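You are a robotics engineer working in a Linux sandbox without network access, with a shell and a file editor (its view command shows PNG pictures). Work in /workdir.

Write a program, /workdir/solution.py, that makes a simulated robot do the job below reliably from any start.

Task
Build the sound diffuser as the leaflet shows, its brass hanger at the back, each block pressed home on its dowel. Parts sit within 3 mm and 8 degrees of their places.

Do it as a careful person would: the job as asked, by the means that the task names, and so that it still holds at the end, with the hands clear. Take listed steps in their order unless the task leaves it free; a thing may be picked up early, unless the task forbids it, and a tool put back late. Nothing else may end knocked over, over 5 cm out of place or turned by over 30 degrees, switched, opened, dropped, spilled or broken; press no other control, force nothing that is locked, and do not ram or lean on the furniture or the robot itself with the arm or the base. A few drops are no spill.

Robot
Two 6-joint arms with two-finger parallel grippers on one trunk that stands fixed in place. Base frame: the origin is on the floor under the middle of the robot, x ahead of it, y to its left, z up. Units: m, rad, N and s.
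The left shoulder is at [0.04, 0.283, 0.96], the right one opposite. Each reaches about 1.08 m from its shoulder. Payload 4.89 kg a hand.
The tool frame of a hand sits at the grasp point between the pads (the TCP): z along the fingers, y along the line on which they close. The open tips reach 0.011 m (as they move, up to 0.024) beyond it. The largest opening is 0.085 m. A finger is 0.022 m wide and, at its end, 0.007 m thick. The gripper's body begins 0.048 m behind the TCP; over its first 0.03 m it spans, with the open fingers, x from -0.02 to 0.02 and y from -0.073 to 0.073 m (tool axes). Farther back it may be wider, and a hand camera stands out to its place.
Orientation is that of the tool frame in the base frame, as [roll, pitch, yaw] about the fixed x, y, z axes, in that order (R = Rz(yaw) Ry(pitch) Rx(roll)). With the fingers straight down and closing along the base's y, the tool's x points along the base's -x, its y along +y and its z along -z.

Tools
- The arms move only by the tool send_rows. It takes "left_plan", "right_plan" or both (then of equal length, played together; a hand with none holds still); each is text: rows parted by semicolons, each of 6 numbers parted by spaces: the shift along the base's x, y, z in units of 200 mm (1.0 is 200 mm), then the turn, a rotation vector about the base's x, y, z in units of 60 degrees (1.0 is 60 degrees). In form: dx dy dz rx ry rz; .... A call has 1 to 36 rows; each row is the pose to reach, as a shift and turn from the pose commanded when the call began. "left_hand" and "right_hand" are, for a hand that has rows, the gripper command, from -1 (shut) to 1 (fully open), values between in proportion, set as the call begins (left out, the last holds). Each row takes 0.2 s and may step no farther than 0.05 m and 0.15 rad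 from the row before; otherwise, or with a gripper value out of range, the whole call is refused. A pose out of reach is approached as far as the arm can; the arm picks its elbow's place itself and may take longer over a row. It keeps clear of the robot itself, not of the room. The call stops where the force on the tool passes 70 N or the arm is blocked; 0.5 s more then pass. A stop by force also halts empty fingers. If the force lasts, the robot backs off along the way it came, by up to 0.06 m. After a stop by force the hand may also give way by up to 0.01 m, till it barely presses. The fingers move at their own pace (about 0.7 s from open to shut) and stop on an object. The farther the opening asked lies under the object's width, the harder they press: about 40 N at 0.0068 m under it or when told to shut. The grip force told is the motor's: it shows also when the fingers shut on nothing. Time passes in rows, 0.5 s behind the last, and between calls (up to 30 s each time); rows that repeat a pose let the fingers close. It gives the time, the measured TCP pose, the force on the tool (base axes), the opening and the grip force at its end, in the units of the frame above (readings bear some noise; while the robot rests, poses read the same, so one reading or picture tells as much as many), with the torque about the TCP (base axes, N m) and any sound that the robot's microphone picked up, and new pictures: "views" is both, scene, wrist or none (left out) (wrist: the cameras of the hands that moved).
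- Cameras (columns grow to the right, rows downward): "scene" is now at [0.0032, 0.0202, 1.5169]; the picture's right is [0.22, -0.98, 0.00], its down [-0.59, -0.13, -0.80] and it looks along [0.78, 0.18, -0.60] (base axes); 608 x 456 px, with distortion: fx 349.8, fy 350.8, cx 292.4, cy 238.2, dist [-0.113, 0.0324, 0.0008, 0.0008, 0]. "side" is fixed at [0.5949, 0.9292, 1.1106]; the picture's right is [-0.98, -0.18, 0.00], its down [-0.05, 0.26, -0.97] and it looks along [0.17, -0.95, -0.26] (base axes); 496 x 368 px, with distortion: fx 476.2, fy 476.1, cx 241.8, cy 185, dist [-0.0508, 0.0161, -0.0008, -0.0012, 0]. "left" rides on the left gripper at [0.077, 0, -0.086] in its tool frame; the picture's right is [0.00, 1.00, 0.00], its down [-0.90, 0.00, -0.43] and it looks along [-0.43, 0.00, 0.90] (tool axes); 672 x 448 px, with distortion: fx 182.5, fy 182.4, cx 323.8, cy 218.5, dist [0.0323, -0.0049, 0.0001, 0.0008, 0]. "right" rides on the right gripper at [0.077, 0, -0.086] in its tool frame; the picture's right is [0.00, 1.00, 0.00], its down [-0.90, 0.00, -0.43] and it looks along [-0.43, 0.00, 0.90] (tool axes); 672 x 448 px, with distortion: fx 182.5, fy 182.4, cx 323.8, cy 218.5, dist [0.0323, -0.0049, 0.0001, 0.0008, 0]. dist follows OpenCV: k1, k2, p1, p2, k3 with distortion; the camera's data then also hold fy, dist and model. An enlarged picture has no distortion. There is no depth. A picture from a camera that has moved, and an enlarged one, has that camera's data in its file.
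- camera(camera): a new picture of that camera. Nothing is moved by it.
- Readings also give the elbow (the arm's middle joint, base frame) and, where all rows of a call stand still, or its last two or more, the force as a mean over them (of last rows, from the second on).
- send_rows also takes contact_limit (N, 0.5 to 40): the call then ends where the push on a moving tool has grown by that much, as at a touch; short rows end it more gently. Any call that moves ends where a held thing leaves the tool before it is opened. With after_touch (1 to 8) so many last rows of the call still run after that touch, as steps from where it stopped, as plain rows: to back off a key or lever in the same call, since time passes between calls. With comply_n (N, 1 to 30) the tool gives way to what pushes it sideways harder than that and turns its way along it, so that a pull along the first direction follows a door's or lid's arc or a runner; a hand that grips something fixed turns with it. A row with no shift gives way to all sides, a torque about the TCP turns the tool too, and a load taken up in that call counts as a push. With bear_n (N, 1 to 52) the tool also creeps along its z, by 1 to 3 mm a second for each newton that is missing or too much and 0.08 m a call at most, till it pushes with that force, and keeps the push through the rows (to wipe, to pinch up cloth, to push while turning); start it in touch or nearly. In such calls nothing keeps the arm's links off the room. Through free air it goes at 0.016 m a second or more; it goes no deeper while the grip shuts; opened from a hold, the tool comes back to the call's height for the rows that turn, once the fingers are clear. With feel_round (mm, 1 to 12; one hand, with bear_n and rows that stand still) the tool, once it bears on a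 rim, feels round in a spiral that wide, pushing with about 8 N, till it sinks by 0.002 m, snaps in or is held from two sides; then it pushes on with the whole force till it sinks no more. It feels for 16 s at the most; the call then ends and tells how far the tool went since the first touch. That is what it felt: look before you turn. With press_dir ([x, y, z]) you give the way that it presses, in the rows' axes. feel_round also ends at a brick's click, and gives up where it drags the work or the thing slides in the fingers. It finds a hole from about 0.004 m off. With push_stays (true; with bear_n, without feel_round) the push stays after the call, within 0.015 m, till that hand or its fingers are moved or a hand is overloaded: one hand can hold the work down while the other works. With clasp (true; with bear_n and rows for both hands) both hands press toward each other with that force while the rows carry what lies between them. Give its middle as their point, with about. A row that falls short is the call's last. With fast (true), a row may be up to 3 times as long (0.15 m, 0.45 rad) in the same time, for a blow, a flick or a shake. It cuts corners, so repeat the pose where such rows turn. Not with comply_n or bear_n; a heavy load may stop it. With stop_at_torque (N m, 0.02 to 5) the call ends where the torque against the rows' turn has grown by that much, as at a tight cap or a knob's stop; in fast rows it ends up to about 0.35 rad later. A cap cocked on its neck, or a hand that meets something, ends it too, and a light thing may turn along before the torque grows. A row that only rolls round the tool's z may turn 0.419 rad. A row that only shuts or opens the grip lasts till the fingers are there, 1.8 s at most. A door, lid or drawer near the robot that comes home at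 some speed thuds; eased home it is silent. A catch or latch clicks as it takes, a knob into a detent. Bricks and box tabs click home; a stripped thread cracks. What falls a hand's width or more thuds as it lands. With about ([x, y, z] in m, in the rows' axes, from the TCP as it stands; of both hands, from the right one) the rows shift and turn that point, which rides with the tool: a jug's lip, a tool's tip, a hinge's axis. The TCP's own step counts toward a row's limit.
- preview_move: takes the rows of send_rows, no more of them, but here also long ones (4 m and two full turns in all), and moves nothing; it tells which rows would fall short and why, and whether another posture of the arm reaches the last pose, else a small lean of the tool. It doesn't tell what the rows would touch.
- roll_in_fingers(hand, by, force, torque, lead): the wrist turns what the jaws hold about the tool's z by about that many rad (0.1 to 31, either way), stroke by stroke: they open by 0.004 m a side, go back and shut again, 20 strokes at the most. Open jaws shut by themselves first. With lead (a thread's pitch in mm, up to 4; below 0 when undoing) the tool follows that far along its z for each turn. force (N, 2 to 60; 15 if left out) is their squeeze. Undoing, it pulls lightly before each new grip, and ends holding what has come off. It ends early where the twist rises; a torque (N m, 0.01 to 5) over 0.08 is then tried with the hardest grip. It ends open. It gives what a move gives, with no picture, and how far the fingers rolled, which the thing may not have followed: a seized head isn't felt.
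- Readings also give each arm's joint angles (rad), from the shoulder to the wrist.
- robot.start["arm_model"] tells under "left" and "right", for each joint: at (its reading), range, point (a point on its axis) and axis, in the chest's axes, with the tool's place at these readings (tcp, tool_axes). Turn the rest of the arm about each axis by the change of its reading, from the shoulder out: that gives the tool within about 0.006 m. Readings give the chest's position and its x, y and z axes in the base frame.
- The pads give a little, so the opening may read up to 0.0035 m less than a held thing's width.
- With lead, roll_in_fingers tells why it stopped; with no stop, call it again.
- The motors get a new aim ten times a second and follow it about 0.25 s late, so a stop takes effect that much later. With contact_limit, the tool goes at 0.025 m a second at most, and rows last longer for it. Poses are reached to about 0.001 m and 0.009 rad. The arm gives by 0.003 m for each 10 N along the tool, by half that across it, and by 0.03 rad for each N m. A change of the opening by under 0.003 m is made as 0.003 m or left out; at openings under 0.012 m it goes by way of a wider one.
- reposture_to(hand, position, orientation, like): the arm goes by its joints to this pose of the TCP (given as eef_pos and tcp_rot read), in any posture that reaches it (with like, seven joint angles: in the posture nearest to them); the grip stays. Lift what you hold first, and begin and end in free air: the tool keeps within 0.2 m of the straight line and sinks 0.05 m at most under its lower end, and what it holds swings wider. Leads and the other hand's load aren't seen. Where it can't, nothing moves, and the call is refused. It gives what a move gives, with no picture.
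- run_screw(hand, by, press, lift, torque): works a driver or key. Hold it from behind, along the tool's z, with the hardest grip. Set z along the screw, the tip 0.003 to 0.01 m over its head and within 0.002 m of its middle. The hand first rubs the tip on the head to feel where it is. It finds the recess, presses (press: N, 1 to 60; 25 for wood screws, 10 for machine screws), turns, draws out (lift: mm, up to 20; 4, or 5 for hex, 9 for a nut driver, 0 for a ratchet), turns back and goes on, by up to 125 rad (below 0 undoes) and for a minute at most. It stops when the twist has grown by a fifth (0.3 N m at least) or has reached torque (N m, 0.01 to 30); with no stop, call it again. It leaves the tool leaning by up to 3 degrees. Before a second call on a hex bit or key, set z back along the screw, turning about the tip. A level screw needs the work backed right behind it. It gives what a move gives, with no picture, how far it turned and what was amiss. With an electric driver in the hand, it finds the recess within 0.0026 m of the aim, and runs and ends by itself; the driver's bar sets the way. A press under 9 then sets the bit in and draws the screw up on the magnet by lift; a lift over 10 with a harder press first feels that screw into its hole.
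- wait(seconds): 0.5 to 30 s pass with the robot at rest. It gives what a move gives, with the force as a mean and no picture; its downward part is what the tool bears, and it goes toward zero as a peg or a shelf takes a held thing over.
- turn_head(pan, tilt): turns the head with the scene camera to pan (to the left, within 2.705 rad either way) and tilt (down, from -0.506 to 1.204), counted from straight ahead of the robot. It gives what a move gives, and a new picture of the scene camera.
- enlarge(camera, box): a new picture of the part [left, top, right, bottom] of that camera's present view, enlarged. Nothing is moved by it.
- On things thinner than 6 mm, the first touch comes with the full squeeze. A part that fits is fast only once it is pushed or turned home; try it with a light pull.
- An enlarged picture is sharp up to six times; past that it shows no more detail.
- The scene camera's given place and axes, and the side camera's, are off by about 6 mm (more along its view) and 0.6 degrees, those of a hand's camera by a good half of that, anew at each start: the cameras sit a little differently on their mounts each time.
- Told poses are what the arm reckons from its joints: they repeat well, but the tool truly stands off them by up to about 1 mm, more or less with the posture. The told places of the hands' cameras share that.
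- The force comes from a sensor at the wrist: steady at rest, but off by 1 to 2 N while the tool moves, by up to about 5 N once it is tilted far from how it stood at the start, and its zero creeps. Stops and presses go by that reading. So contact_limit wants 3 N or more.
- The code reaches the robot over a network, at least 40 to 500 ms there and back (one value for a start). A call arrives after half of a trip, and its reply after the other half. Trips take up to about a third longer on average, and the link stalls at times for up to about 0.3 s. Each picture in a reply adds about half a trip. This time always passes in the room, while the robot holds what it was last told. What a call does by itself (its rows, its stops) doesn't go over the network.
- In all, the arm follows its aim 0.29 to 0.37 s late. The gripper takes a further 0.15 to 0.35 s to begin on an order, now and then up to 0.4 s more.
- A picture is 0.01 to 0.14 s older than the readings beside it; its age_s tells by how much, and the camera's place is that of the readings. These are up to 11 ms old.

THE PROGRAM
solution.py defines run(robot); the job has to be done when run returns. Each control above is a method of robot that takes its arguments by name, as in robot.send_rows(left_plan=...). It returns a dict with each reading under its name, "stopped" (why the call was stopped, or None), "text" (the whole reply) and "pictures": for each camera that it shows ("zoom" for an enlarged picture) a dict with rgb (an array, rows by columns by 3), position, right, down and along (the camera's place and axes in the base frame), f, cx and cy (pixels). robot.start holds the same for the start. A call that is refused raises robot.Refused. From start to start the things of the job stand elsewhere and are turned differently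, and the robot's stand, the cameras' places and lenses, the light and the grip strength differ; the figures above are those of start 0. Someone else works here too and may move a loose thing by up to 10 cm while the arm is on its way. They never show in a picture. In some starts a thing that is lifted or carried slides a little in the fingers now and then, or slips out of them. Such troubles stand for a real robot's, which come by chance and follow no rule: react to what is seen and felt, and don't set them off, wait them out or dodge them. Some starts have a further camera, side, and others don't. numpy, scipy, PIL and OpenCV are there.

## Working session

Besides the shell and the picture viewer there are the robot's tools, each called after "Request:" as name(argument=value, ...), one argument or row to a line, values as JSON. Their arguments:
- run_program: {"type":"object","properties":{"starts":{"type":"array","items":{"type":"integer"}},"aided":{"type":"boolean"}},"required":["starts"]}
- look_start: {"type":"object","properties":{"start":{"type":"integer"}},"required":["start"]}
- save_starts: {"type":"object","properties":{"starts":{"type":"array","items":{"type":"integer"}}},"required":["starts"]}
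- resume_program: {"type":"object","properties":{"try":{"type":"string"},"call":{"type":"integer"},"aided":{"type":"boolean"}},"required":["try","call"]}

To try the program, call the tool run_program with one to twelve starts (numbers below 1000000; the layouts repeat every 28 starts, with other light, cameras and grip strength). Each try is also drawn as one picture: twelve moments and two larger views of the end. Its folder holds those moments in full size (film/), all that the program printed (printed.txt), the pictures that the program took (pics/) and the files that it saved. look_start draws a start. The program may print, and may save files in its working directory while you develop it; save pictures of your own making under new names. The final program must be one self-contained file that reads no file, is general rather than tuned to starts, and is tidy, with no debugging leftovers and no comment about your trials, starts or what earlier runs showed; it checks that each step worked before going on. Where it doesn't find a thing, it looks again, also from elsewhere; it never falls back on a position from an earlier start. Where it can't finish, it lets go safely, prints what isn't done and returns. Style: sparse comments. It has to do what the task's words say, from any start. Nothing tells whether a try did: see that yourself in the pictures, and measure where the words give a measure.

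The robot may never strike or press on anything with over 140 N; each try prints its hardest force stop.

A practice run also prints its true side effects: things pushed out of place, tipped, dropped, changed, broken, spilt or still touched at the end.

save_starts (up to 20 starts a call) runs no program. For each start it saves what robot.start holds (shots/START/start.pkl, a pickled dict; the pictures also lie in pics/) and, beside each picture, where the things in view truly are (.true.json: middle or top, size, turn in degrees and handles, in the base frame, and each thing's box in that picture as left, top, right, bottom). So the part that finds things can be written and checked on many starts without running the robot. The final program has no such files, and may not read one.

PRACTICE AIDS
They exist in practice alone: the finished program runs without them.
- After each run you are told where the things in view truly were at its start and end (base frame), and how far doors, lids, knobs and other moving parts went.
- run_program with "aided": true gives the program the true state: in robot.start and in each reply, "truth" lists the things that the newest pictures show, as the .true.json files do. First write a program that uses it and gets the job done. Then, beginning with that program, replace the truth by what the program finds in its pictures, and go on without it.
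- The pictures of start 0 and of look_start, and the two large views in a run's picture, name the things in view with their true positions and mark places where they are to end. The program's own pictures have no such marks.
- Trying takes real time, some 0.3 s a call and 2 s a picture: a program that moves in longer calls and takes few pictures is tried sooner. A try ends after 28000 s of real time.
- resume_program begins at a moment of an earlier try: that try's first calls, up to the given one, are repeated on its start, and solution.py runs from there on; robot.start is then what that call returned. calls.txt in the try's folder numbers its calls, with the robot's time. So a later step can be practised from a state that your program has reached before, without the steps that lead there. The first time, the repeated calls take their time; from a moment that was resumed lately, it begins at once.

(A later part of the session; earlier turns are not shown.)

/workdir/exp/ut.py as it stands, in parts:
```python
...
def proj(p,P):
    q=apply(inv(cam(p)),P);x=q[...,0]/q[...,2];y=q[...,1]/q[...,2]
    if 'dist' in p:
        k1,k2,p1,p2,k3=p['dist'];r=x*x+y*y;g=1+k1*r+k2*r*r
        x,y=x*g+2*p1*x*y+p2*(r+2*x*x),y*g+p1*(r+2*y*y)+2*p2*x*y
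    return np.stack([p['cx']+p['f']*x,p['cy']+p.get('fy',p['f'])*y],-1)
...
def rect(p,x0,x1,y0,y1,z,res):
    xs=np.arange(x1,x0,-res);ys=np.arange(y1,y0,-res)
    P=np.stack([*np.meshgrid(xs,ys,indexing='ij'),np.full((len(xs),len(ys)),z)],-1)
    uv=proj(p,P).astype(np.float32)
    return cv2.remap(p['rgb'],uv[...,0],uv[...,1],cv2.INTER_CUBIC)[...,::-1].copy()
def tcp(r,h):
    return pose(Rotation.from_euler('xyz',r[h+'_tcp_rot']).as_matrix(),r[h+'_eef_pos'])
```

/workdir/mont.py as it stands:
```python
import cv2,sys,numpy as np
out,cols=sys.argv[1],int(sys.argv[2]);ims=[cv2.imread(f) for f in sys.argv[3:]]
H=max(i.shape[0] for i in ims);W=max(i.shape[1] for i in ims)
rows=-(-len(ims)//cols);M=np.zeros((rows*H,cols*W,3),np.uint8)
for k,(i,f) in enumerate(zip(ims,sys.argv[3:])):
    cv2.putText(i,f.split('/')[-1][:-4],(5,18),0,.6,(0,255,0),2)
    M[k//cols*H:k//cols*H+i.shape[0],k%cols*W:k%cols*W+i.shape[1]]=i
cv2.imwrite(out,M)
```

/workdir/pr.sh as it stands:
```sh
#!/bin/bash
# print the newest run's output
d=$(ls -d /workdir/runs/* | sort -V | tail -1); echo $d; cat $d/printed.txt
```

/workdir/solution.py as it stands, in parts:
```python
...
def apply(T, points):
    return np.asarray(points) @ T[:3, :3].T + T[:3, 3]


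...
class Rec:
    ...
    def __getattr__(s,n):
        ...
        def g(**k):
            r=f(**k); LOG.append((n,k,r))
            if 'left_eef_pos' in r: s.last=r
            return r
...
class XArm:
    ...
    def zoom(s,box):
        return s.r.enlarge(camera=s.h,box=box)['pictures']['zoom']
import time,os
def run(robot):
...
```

Request:
run_program(
  starts=[1,2,3,4,5,6],
  aided=true,
)

```text
start 1: the program ran to its end; ended at 9 s after 7 calls; force stops 0; side effects: none; picture: runs/007_start1/film.png
truly, at the start (base frame, m): diffuser block middle [0.783, -0.02, 0.779], turned -86.0 degrees; diffuser block middle [0.921, -0.125, 0.799], turned -92.0 degrees; diffuser block middle [0.753, 0.056, 0.767], turned 7.0 degrees; diffuser block middle [0.852, -0.125, 0.789], turned -90.0 degrees; diffuser block middle [0.713, -0.053, 0.764], turned 173.0 degrees; diffuser block middle [0.852, -0.265, 0.789], turned -89.0 degrees; diffuser block middle [0.767, 0.404, 0.766], turned -93.0 degrees; diffuser block middle [0.921, 0.225, 0.799], turned -88.0 degrees; diffuser block middle [0.852, 0.225, 0.779], turned -87.0 degrees; diffuser block middle [0.921, 0.295, 0.799], turned -93.0 degrees; diffuser block middle [0.709, 0.182, 0.76], turned 166.0 degrees; diffuser block middle [0.852, -0.195, 0.789], turned -92.0 degrees; diffuser block middle [0.731, -0.154, 0.764], turned 94.0 degrees; diffuser block middle [0.736, 0.294, 0.76], turned -180.0 degrees; diffuser block middle [0.842, 0.326, 0.773], turned -58.0 degrees; diffuser block middle [0.916, -0.23, 0.773], turned 84.0 degrees
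truly, at the end (base frame, m): diffuser block middle [0.783, -0.02, 0.779], turned -86.0 degrees; diffuser block middle [0.921, -0.125, 0.799], turned -92.0 degrees; diffuser block middle [0.753, 0.056, 0.767], turned 7.0 degrees; diffuser block middle [0.852, -0.125, 0.789], turned -90.0 degrees; diffuser block middle [0.713, -0.053, 0.764], turned 173.0 degrees; diffuser block middle [0.852, -0.265, 0.789], turned -89.0 degrees; diffuser block middle [0.767, 0.404, 0.766], turned -93.0 degrees; diffuser block middle [0.921, 0.225, 0.799], turned -88.0 degrees; diffuser block middle [0.852, 0.225, 0.779], turned -87.0 degrees; diffuser block middle [0.921, 0.295, 0.799], turned -93.0 degrees; diffuser block middle [0.709, 0.182, 0.76], turned 166.0 degrees; diffuser block middle [0.852, -0.195, 0.789], turned -92.0 degrees; diffuser block middle [0.731, -0.154, 0.764], turned 94.0 degrees; diffuser block middle [0.736, 0.294, 0.76], turned -180.0 degrees; diffuser block middle [0.842, 0.326, 0.773], turned -58.0 degrees; diffuser block middle [0.916, -0.23, 0.773], turned 84.0 degrees
Mon Dec 28 17:06:36 2026 /workdir/runs/007_start1 2 posix.uname_result(sysname='Linux', nodename='vm', release='7.3.0-fc-v793', version='#1 SMP PREEMPT_DYNAMIC Tue Jan  1 00:00:00 UTC 1980', machine='x86_64')
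wait2 10.93 2.6
left t 3.8 pos [0.5356 0.1651 1.0949] err mm [-0.3 -0.1  0.6] mrad [ 0. -2. -0.] F [0.1, -0.7, -0.8] M [0.09, 0.0, -0.02] open 0.0853 0.0 None {}
short 5.31 3.8
left t 6.6 pos [0.5354 0.2655 1.0945] err mm [-0.5  0.3  0.2] mrad [-1. -0. -0.] F [0.4, -0.2, -0.2] M [0.04, 0.06, 0.0] open 0.0853 0.1 None {}
10 rows 11.68 6.6
zoom 3.39 6.6
zoom 2.62 6.6
cam 2.95 6.6
cpu 0.26 6.6
wait.5 5.78 8.6
Mon Dec 28 17:07:19 2026

start 2: the program ran to its end; ended at 9 s after 7 calls; force stops 0; side effects: none; picture: runs/007_start2/film.png
truly, at the start (base frame, m): diffuser block middle [0.663, 0.021, 0.764], turned -158.0 degrees; diffuser block middle [0.871, -0.075, 0.799], turned -92.0 degrees; diffuser block middle [0.754, 0.086, 0.769], turned 9.0 degrees; diffuser block middle [0.799, -0.089, 0.773], turned 12.0 degrees; diffuser block middle [0.733, -0.04, 0.779], turned -91.0 degrees; diffuser block middle [0.82, -0.211, 0.773], turned 116.0 degrees; diffuser block middle [0.657, 0.466, 0.76], turned -71.0 degrees; diffuser block middle [0.884, 0.29, 0.773], turned 167.0 degrees; diffuser block middle [0.802, 0.275, 0.779], turned -87.0 degrees; diffuser block middle [0.871, 0.345, 0.799], turned -93.0 degrees; diffuser block middle [0.737, 0.293, 0.769], turned -152.0 degrees; diffuser block middle [0.802, -0.145, 0.789], turned -92.0 degrees; diffuser block middle [0.673, -0.138, 0.764], turned 115.0 degrees; diffuser block middle [0.652, 0.352, 0.76], turned 48.0 degrees; diffuser block middle [0.797, 0.388, 0.773], turned -5.0 degrees; diffuser block middle [0.871, -0.145, 0.799], turned -93.0 degrees
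truly, at the end (base frame, m): diffuser block middle [0.663, 0.021, 0.764], turned -158.0 degrees; diffuser block middle [0.871, -0.075, 0.799], turned -92.0 degrees; diffuser block middle [0.754, 0.086, 0.769], turned 9.0 degrees; diffuser block middle [0.799, -0.089, 0.773], turned 12.0 degrees; diffuser block middle [0.733, -0.04, 0.779], turned -91.0 degrees; diffuser block middle [0.82, -0.211, 0.773], turned 116.0 degrees; diffuser block middle [0.657, 0.466, 0.76], turned -71.0 degrees; diffuser block middle [0.884, 0.29, 0.773], turned 167.0 degrees; diffuser block middle [0.802, 0.275, 0.779], turned -87.0 degrees; diffuser block middle [0.871, 0.345, 0.799], turned -93.0 degrees; diffuser block middle [0.737, 0.293, 0.769], turned -152.0 degrees; diffuser block middle [0.802, -0.145, 0.789], turned -92.0 degrees; diffuser block middle [0.673, -0.138, 0.764], turned 115.0 degrees; diffuser block middle [0.652, 0.352, 0.76], turned 48.0 degrees; diffuser block middle [0.797, 0.388, 0.773], turned -5.0 degrees; diffuser block middle [0.871, -0.145, 0.799], turned -93.0 degrees
Mon Dec 28 17:06:37 2026 /workdir/runs/007_start2 2 posix.uname_result(sysname='Linux', nodename='vm', release='7.3.0-fc-v793', version='#1 SMP PREEMPT_DYNAMIC Tue Jan  1 00:00:00 UTC 1980', machine='x86_64')
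wait2 11.58 2.6
left t 3.8 pos [0.7003 0.3427 1.0453] err mm [-0.2  0.2 -0.4] mrad [0. 0. 0.] F [0.3, 0.1, -0.2] M [-0.01, 0.04, -0.01] open 0.0853 0.1 None {}
short 5.35 3.8
left t 6.6 pos [0.7002 0.4426 1.0462] err mm [-0.3  0.1  0.5] mrad [-1.2 -0.  -0. ] F [0.4, -0.1, -0.1] M [0.02, 0.02, 0.01] open 0.0853 0.0 None {}
10 rows 12.93 6.6
zoom 3.52 6.6
zoom 2.96 6.6
cam 2.3 6.6
cpu 0.29 6.6
wait.5 5.59 8.6
Mon Dec 28 17:07:22 2026

start 3: the program ran to its end; ended at 8 s after 7 calls; force stops 0; side effects: none; picture: runs/007_start3/film.png
truly, at the start (base frame, m): diffuser block middle [0.778, -0.093, 0.773], turned 119.0 degrees; diffuser block middle [0.921, -0.125, 0.799], turned -92.0 degrees; diffuser block middle [0.812, 0.026, 0.769], turned -150.0 degrees; diffuser block middle [0.858, -0.116, 0.773], turned 138.0 degrees; diffuser block middle [0.706, -0.114, 0.764], turned 110.0 degrees; diffuser block middle [0.893, -0.261, 0.773], turned -46.0 degrees; diffuser block middle [0.746, 0.325, 0.765], turned 7.0 degrees; diffuser block middle [0.921, 0.225, 0.799], turned -88.0 degrees; diffuser block middle [0.852, 0.225, 0.779], turned -87.0 degrees; diffuser block middle [0.921, 0.295, 0.799], turned -93.0 degrees; diffuser block middle [0.783, 0.19, 0.769], turned -90.0 degrees; diffuser block middle [0.852, -0.195, 0.789], turned -92.0 degrees; diffuser block middle [0.783, -0.16, 0.779], turned -93.0 degrees; diffuser block middle [0.717, 0.265, 0.76], turned -105.0 degrees; diffuser block middle [0.845, 0.317, 0.773], turned 104.0 degrees; diffuser block middle [0.993, -0.167, 0.773], turned 43.0 degrees
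truly, at the end (base frame, m): diffuser block middle [0.778, -0.093, 0.773], turned 119.0 degrees; diffuser block middle [0.921, -0.125, 0.799], turned -92.0 degrees; diffuser block middle [0.812, 0.026, 0.769], turned -150.0 degrees; diffuser block middle [0.858, -0.116, 0.773], turned 138.0 degrees; diffuser block middle [0.706, -0.114, 0.764], turned 110.0 degrees; diffuser block middle [0.893, -0.261, 0.773], turned -46.0 degrees; diffuser block middle [0.746, 0.325, 0.765], turned 7.0 degrees; diffuser block middle [0.921, 0.225, 0.799], turned -88.0 degrees; diffuser block middle [0.852, 0.225, 0.779], turned -87.0 degrees; diffuser block middle [0.921, 0.295, 0.799], turned -93.0 degrees; diffuser block middle [0.783, 0.19, 0.769], turned -90.0 degrees; diffuser block middle [0.852, -0.195, 0.789], turned -92.0 degrees; diffuser block middle [0.783, -0.16, 0.779], turned -93.0 degrees; diffuser block middle [0.717, 0.265, 0.76], turned -105.0 degrees; diffuser block middle [0.845, 0.317, 0.773], turned 104.0 degrees; diffuser block middle [0.993, -0.167, 0.773], turned 43.0 degrees
Mon Dec 28 17:07:59 2026 /workdir/runs/007_start3 2 posix.uname_result(sysname='Linux', nodename='vm', release='7.3.0-fc-v793', version='#1 SMP PREEMPT_DYNAMIC Tue Jan  1 00:00:00 UTC 1980', machine='x86_64')
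wait2 9.17 2.7
left t 3.8 pos [0.5929 0.2224 1.1237] err mm [-0.2  0.5  0.3] mrad [0. 0. 0.] F [0.0, 0.2, 0.1] M [-0.03, 0.0, -0.01] open 0.0851 0.0 None {}
short 3.44 3.8
left t 6.6 pos [0.5932 0.3228 1.1236] err mm [0.1 0.9 0.2] mrad [0. 0. 0.] F [0.0, -0.2, 0.1] M [0.02, 0.01, -0.01] open 0.0851 0.0 None {}
10 rows 9.48 6.6
zoom 2.38 6.6
zoom 1.57 6.6
cam 1.86 6.6
cpu 0.35 6.6
wait.5 4.88 8.3
Mon Dec 28 17:08:32 2026

start 4: the program ran to its end; ended at 8 s after 7 calls; force stops 0; side effects: none; picture: runs/007_start4/film.png
truly, at the start (base frame, m): diffuser block middle [0.783, 0.03, 0.779], turned -86.0 degrees; diffuser block middle [0.937, -0.078, 0.773], turned 146.0 degrees; diffuser block middle [0.783, 0.1, 0.769], turned -90.0 degrees; diffuser block middle [0.852, -0.075, 0.789], turned -90.0 degrees; diffuser block middle [0.783, -0.04, 0.779], turned -91.0 degrees; diffuser block middle [0.852, -0.215, 0.789], turned -89.0 degrees; diffuser block middle [0.72, 0.477, 0.76], turned 1.0 degrees; diffuser block middle [0.921, 0.275, 0.799], turned -88.0 degrees; diffuser block middle [0.852, 0.275, 0.779], turned -87.0 degrees; diffuser block middle [0.929, 0.33, 0.773], turned 8.0 degrees; diffuser block middle [0.701, 0.174, 0.76], turned -111.0 degrees; diffuser block middle [0.89, -0.157, 0.773], turned -88.0 degrees; diffuser block middle [0.727, -0.106, 0.764], turned 50.0 degrees; diffuser block middle [0.717, 0.288, 0.76], turned 136.0 degrees; diffuser block middle [0.852, 0.345, 0.789], turned -91.0 degrees; diffuser block middle [0.959, -0.191, 0.773], turned 71.0 degrees
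truly, at the end (base frame, m): diffuser block middle [0.783, 0.03, 0.779], turned -86.0 degrees; diffuser block middle [0.937, -0.078, 0.773], turned 146.0 degrees; diffuser block middle [0.783, 0.1, 0.769], turned -90.0 degrees; diffuser block middle [0.852, -0.075, 0.789], turned -90.0 degrees; diffuser block middle [0.783, -0.04, 0.779], turned -91.0 degrees; diffuser block middle [0.852, -0.215, 0.789], turned -89.0 degrees; diffuser block middle [0.72, 0.477, 0.76], turned 1.0 degrees; diffuser block middle [0.921, 0.275, 0.799], turned -88.0 degrees; diffuser block middle [0.852, 0.275, 0.779], turned -87.0 degrees; diffuser block middle [0.929, 0.33, 0.773], turned 8.0 degrees; diffuser block middle [0.701, 0.174, 0.76], turned -111.0 degrees; diffuser block middle [0.89, -0.157, 0.773], turned -88.0 degrees; diffuser block middle [0.727, -0.106, 0.764], turned 50.0 degrees; diffuser block middle [0.717, 0.288, 0.76], turned 136.0 degrees; diffuser block middle [0.852, 0.345, 0.789], turned -91.0 degrees; diffuser block middle [0.959, -0.191, 0.773], turned 71.0 degrees
Mon Dec 28 17:07:53 2026 /workdir/runs/007_start4 2 posix.uname_result(sysname='Linux', nodename='vm', release='7.3.0-fc-v793', version='#1 SMP PREEMPT_DYNAMIC Tue Jan  1 00:00:00 UTC 1980', machine='x86_64')
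wait2 8.67 2.6
left t 3.8 pos [0.5223 0.2026 1.0759] err mm [ 0.  -0.1  0.2] mrad [0. 0. 0.] F [0.5, 0.1, -0.7] M [-0.01, 0.08, -0.01] open 0.0851 0.1 None {}
short 4.22 3.8
left t 6.6 pos [0.5217 0.303  1.0756] err mm [-0.6  0.3 -0.1] mrad [-2.2  0.   0. ] F [0.2, -0.3, 0.2] M [0.05, 0.02, -0.01] open 0.0851 0.1 None {}
10 rows 9.56 6.6
zoom 2.65 6.6
zoom 1.66 6.6
cam 1.88 6.6
cpu 0.32 6.6
wait.5 4.85 8.4
Mon Dec 28 17:08:27 2026

start 5: the program ran to its end; ended at 8 s after 7 calls; force stops 0; side effects: none; picture: runs/007_start5/film.png
truly, at the start (base frame, m): diffuser block middle [0.753, -0.132, 0.773], turned 121.0 degrees; diffuser block middle [0.871, -0.225, 0.799], turned -92.0 degrees; diffuser block middle [0.718, -0.016, 0.769], turned -37.0 degrees; diffuser block middle [0.802, -0.225, 0.789], turned -90.0 degrees; diffuser block middle [0.696, -0.2, 0.77], turned 180.0 degrees; diffuser block middle [0.802, -0.365, 0.789], turned -89.0 degrees; diffuser block middle [0.68, 0.222, 0.76], turned 129.0 degrees; diffuser block middle [0.871, 0.125, 0.799], turned -88.0 degrees; diffuser block middle [0.802, 0.125, 0.779], turned -87.0 degrees; diffuser block middle [0.871, 0.195, 0.799], turned -93.0 degrees; diffuser block middle [0.733, 0.09, 0.769], turned -90.0 degrees; diffuser block middle [0.82, -0.307, 0.773], turned -33.0 degrees; diffuser block middle [0.659, -0.261, 0.764], turned 165.0 degrees; diffuser block middle [0.694, 0.154, 0.765], turned 6.0 degrees; diffuser block middle [0.802, 0.195, 0.789], turned -91.0 degrees; diffuser block middle [0.879, -0.289, 0.773], turned 151.0 degrees
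truly, at the end (base frame, m): diffuser block middle [0.753, -0.132, 0.773], turned 121.0 degrees; diffuser block middle [0.871, -0.225, 0.799], turned -92.0 degrees; diffuser block middle [0.718, -0.016, 0.769], turned -37.0 degrees; diffuser block middle [0.802, -0.225, 0.789], turned -90.0 degrees; diffuser block middle [0.696, -0.2, 0.77], turned 180.0 degrees; diffuser block middle [0.802, -0.365, 0.789], turned -89.0 degrees; diffuser block middle [0.68, 0.222, 0.76], turned 129.0 degrees; diffuser block middle [0.871, 0.125, 0.799], turned -88.0 degrees; diffuser block middle [0.802, 0.125, 0.779], turned -87.0 degrees; diffuser block middle [0.871, 0.195, 0.799], turned -93.0 degrees; diffuser block middle [0.733, 0.09, 0.769], turned -90.0 degrees; diffuser block middle [0.82, -0.307, 0.773], turned -33.0 degrees; diffuser block middle [0.659, -0.261, 0.764], turned 165.0 degrees; diffuser block middle [0.694, 0.154, 0.765], turned 6.0 degrees; diffuser block middle [0.802, 0.195, 0.789], turned -91.0 degrees; diffuser block middle [0.879, -0.289, 0.773], turned 151.0 degrees
Mon Dec 28 17:06:29 2026 /workdir/runs/007_start5 2 posix.uname_result(sysname='Linux', nodename='vm', release='7.3.0-fc-v793', version='#1 SMP PREEMPT_DYNAMIC Tue Jan  1 00:00:00 UTC 1980', machine='x86_64')
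wait2 11.52 2.6
left t 3.7 pos [0.6188 0.1885 1.1232] err mm [-0.1 -0.1  0.5] mrad [ 0. -2.  0.] F [0.0, -0.1, -0.5] M [0.01, -0.01, 0.0] open 0.0853 0.1 None {}
short 5.1 3.7
left t 6.3 pos [0.6185 0.2891 1.1224] err mm [-0.4  0.5 -0.3] mrad [-2. -0. -0.] F [0.0, -0.7, -0.5] M [0.1, -0.02, 0.0] open 0.0853 0.0 None {}
10 rows 11.47 6.3
zoom 3.51 6.3
zoom 2.16 6.3
cam 2.41 6.3
cpu 0.3 6.3
wait.5 5.53 8.1
Mon Dec 28 17:07:11 2026

start 6: the program ran to its end; ended at 9 s after 7 calls; force stops 0; side effects: none; picture: runs/007_start6/film.png
truly, at the start (base frame, m): diffuser block middle [0.733, 0.03, 0.779], turned -86.0 degrees; diffuser block middle [0.893, -0.073, 0.773], turned 157.0 degrees; diffuser block middle [0.733, 0.1, 0.769], turned -90.0 degrees; diffuser block middle [0.802, -0.075, 0.789], turned -90.0 degrees; diffuser block middle [0.677, -0.033, 0.764], turned 150.0 degrees; diffuser block middle [0.849, -0.214, 0.773], turned 59.0 degrees; diffuser block middle [0.652, 0.329, 0.76], turned -72.0 degrees; diffuser block middle [0.871, 0.275, 0.799], turned -88.0 degrees; diffuser block middle [0.802, 0.275, 0.779], turned -87.0 degrees; diffuser block middle [0.871, 0.345, 0.799], turned -93.0 degrees; diffuser block middle [0.703, 0.241, 0.767], turned 71.0 degrees; diffuser block middle [0.802, -0.145, 0.789], turned -92.0 degrees; diffuser block middle [0.668, -0.104, 0.764], turned 178.0 degrees; diffuser block middle [0.742, 0.301, 0.769], turned 86.0 degrees; diffuser block middle [0.802, 0.345, 0.789], turned -91.0 degrees; diffuser block middle [0.871, -0.145, 0.799], turned -93.0 degrees
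truly, at the end (base frame, m): diffuser block middle [0.733, 0.03, 0.779], turned -86.0 degrees; diffuser block middle [0.893, -0.073, 0.773], turned 157.0 degrees; diffuser block middle [0.733, 0.1, 0.769], turned -90.0 degrees; diffuser block middle [0.802, -0.075, 0.789], turned -90.0 degrees; diffuser block middle [0.677, -0.033, 0.764], turned 150.0 degrees; diffuser block middle [0.849, -0.214, 0.773], turned 59.0 degrees; diffuser block middle [0.652, 0.329, 0.76], turned -72.0 degrees; diffuser block middle [0.871, 0.275, 0.799], turned -88.0 degrees; diffuser block middle [0.802, 0.275, 0.779], turned -87.0 degrees; diffuser block middle [0.871, 0.345, 0.799], turned -93.0 degrees; diffuser block middle [0.703, 0.241, 0.767], turned 71.0 degrees; diffuser block middle [0.802, -0.145, 0.789], turned -92.0 degrees; diffuser block middle [0.668, -0.104, 0.764], turned 178.0 degrees; diffuser block middle [0.742, 0.301, 0.769], turned 86.0 degrees; diffuser block middle [0.802, 0.345, 0.789], turned -91.0 degrees; diffuser block middle [0.871, -0.145, 0.799], turned -93.0 degrees
Mon Dec 28 17:06:37 2026 /workdir/runs/007_start6 2 posix.uname_result(sysname='Linux', nodename='vm', release='7.3.0-fc-v793', version='#1 SMP PREEMPT_DYNAMIC Tue Jan  1 00:00:00 UTC 1980', machine='x86_64')
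wait2 11.48 2.6
left t 3.7 pos [0.622  0.285  1.0779] err mm [-0.3  0.3  0.4] mrad [-2.  0. -0.] F [-0.5, 0.1, -0.4] M [-0.01, -0.07, -0.02] open 0.0852 0.1 None {}
short 4.82 3.7
left t 6.6 pos [0.622  0.3847 1.0778] err mm [-0.3 -0.   0.3] mrad [-2.  0. -0.] F [0.4, 0.6, 0.5] M [-0.09, 0.03, -0.01] open 0.0852 0.0 None {}
10 rows 12.38 6.6
zoom 3.29 6.6
zoom 2.53 6.6
cam 2.69 6.6
cpu 0.28 6.6
wait.5 5.81 8.7
Mon Dec 28 17:07:21 2026
```

```bash
cd /workdir; for d in $(ls -d runs/* | sort -V | tail -6); do echo $d; grep -v '^left t' $d/printed.txt | cut -c1-200 | tr '\n' '|'; echo; done
```

```text
runs/007_start1
Mon Dec 28 17:06:36 2026 /workdir/runs/007_start1 2 posix.uname_result(sysname='Linux', nodename='vm', release='7.3.0-fc-v793', version='#1 SMP PREEMPT_DYNAMIC Tue Jan  1 00:00:00 UTC 1980', machine='|wait2 10.93 2.6|short 5.31 3.8|10 rows 11.68 6.6|zoom 3.39 6.6|zoom 2.62 6.6|cam 2.95 6.6|cpu 0.26 6.6|wait.5 5.78 8.6|Mon Dec 28 17:07:19 2026|
runs/007_start2
Mon Dec 28 17:06:37 2026 /workdir/runs/007_start2 2 posix.uname_result(sysname='Linux', nodename='vm', release='7.3.0-fc-v793', version='#1 SMP PREEMPT_DYNAMIC Tue Jan  1 00:00:00 UTC 1980', machine='|wait2 11.58 2.6|short 5.35 3.8|10 rows 12.93 6.6|zoom 3.52 6.6|zoom 2.96 6.6|cam 2.3 6.6|cpu 0.29 6.6|wait.5 5.59 8.6|Mon Dec 28 17:07:22 2026|
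runs/007_start3
Mon Dec 28 17:07:59 2026 /workdir/runs/007_start3 2 posix.uname_result(sysname='Linux', nodename='vm', release='7.3.0-fc-v793', version='#1 SMP PREEMPT_DYNAMIC Tue Jan  1 00:00:00 UTC 1980', machine='|wait2 9.17 2.7|short 3.44 3.8|10 rows 9.48 6.6|zoom 2.38 6.6|zoom 1.57 6.6|cam 1.86 6.6|cpu 0.35 6.6|wait.5 4.88 8.3|Mon Dec 28 17:08:32 2026|
runs/007_start4
Mon Dec 28 17:07:53 2026 /workdir/runs/007_start4 2 posix.uname_result(sysname='Linux', nodename='vm', release='7.3.0-fc-v793', version='#1 SMP PREEMPT_DYNAMIC Tue Jan  1 00:00:00 UTC 1980', machine='|wait2 8.67 2.6|short 4.22 3.8|10 rows 9.56 6.6|zoom 2.65 6.6|zoom 1.66 6.6|cam 1.88 6.6|cpu 0.32 6.6|wait.5 4.85 8.4|Mon Dec 28 17:08:27 2026|
runs/007_start5
Mon Dec 28 17:06:29 2026 /workdir/runs/007_start5 2 posix.uname_result(sysname='Linux', nodename='vm', release='7.3.0-fc-v793', version='#1 SMP PREEMPT_DYNAMIC Tue Jan  1 00:00:00 UTC 1980', machine='|wait2 11.52 2.6|short 5.1 3.7|10 rows 11.47 6.3|zoom 3.51 6.3|zoom 2.16 6.3|cam 2.41 6.3|cpu 0.3 6.3|wait.5 5.53 8.1|Mon Dec 28 17:07:11 2026|
runs/007_start6
Mon Dec 28 17:06:37 2026 /workdir/runs/007_start6 2 posix.uname_result(sysname='Linux', nodename='vm', release='7.3.0-fc-v793', version='#1 SMP PREEMPT_DYNAMIC Tue Jan  1 00:00:00 UTC 1980', machine='|wait2 11.48 2.6|short 4.82 3.7|10 rows 12.38 6.6|zoom 3.29 6.6|zoom 2.53 6.6|cam 2.69 6.6|cpu 0.28 6.6|wait.5 5.81 8.7|Mon Dec 28 17:07:21 2026|
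```

```bash
cd /workdir
cat > exp/t.py <<'E'
from ut import *
L=pickle.load(open('/workdir/runs/005_start0/log.pkl','rb'))
def tip(w): return 0.011+np.sqrt(0.0575**2-(0.037-(0.0854-w)/2)**2)-0.044
ims=[]
for i,(n,k,r) in enumerate(L):
    if 'left_eef_pos' in r: last=r
    if n=='enlarge' and k['camera']=='scene':
        p=r['pictures']['zoom'];T=tcp(last,'left')
        ax=1 if not ims else 0
        a=np.arange(-.11,.11,.0003);z=np.arange(-.26,.04,.0003)
        P=np.zeros((len(z),len(a),3));P[...,ax]=a[None];P[...,2]=z[:,None]
        uv=proj(p,apply(T,P)).astype(np.float32)
        im=cv2.remap(p['rgb'],uv[...,0],uv[...,1],cv2.INTER_CUBIC)[...,::-1]
        im=(255*(im/255.)**.6).astype(np.uint8).copy()
        for g in np.arange(-.1,.101,.02):
            u=int((g+.11)/.0003);cv2.line(im,(u,0),(u,999),(0,255,0),1);cv2.putText(im,f'{g*1e3:.0f}',(u,12),0,.45,(0,255,255))
        for g in np.arange(-.24,.03,.02):
            u=int((g+.26)/.0003);cv2.line(im,(0,u),(999,u),(0,255,0),1);cv2.putText(im,f'{g*1e3:.0f}',(0,u),0,.45,(0,255,255))
        ims.append(im);print(tip(.05))
cv2.imwrite('/workdir/pics/m1.png',np.hstack(ims))
L=pickle.load(open('/workdir/runs/004_start0/log.pkl','rb'))
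p=L[12][2]['pictures']['left'];p2=L[23-1][2]['pictures']['scene']
a=rect(p,.55,1.15,-.55,.7,.754,.001);b=rect(L[3][2]['pictures']['scene'],.55,1.15,-.55,.7,.745,.001)
for im in (a,b):
    for g in np.arange(.6,1.15,.1): u=int((1.15-g)*1e3);cv2.line(im,(0,u),(2000,u),(0,255,0));cv2.putText(im,f'{g:.1f}',(0,u),0,.5,(0,255,255))
    for g in np.arange(-.5,.7,.1): u=int((.7-g)*1e3);cv2.line(im,(u,0),(u,999),(0,255,0));cv2.putText(im,f'{g:.1f}',(u,14),0,.5,(0,255,255))
cv2.imwrite('/workdir/pics/m2.png',np.vstack([a,b]))
E
cd exp; python3 t.py
```

```text
0.02116419481539443
0.02116419481539443
```

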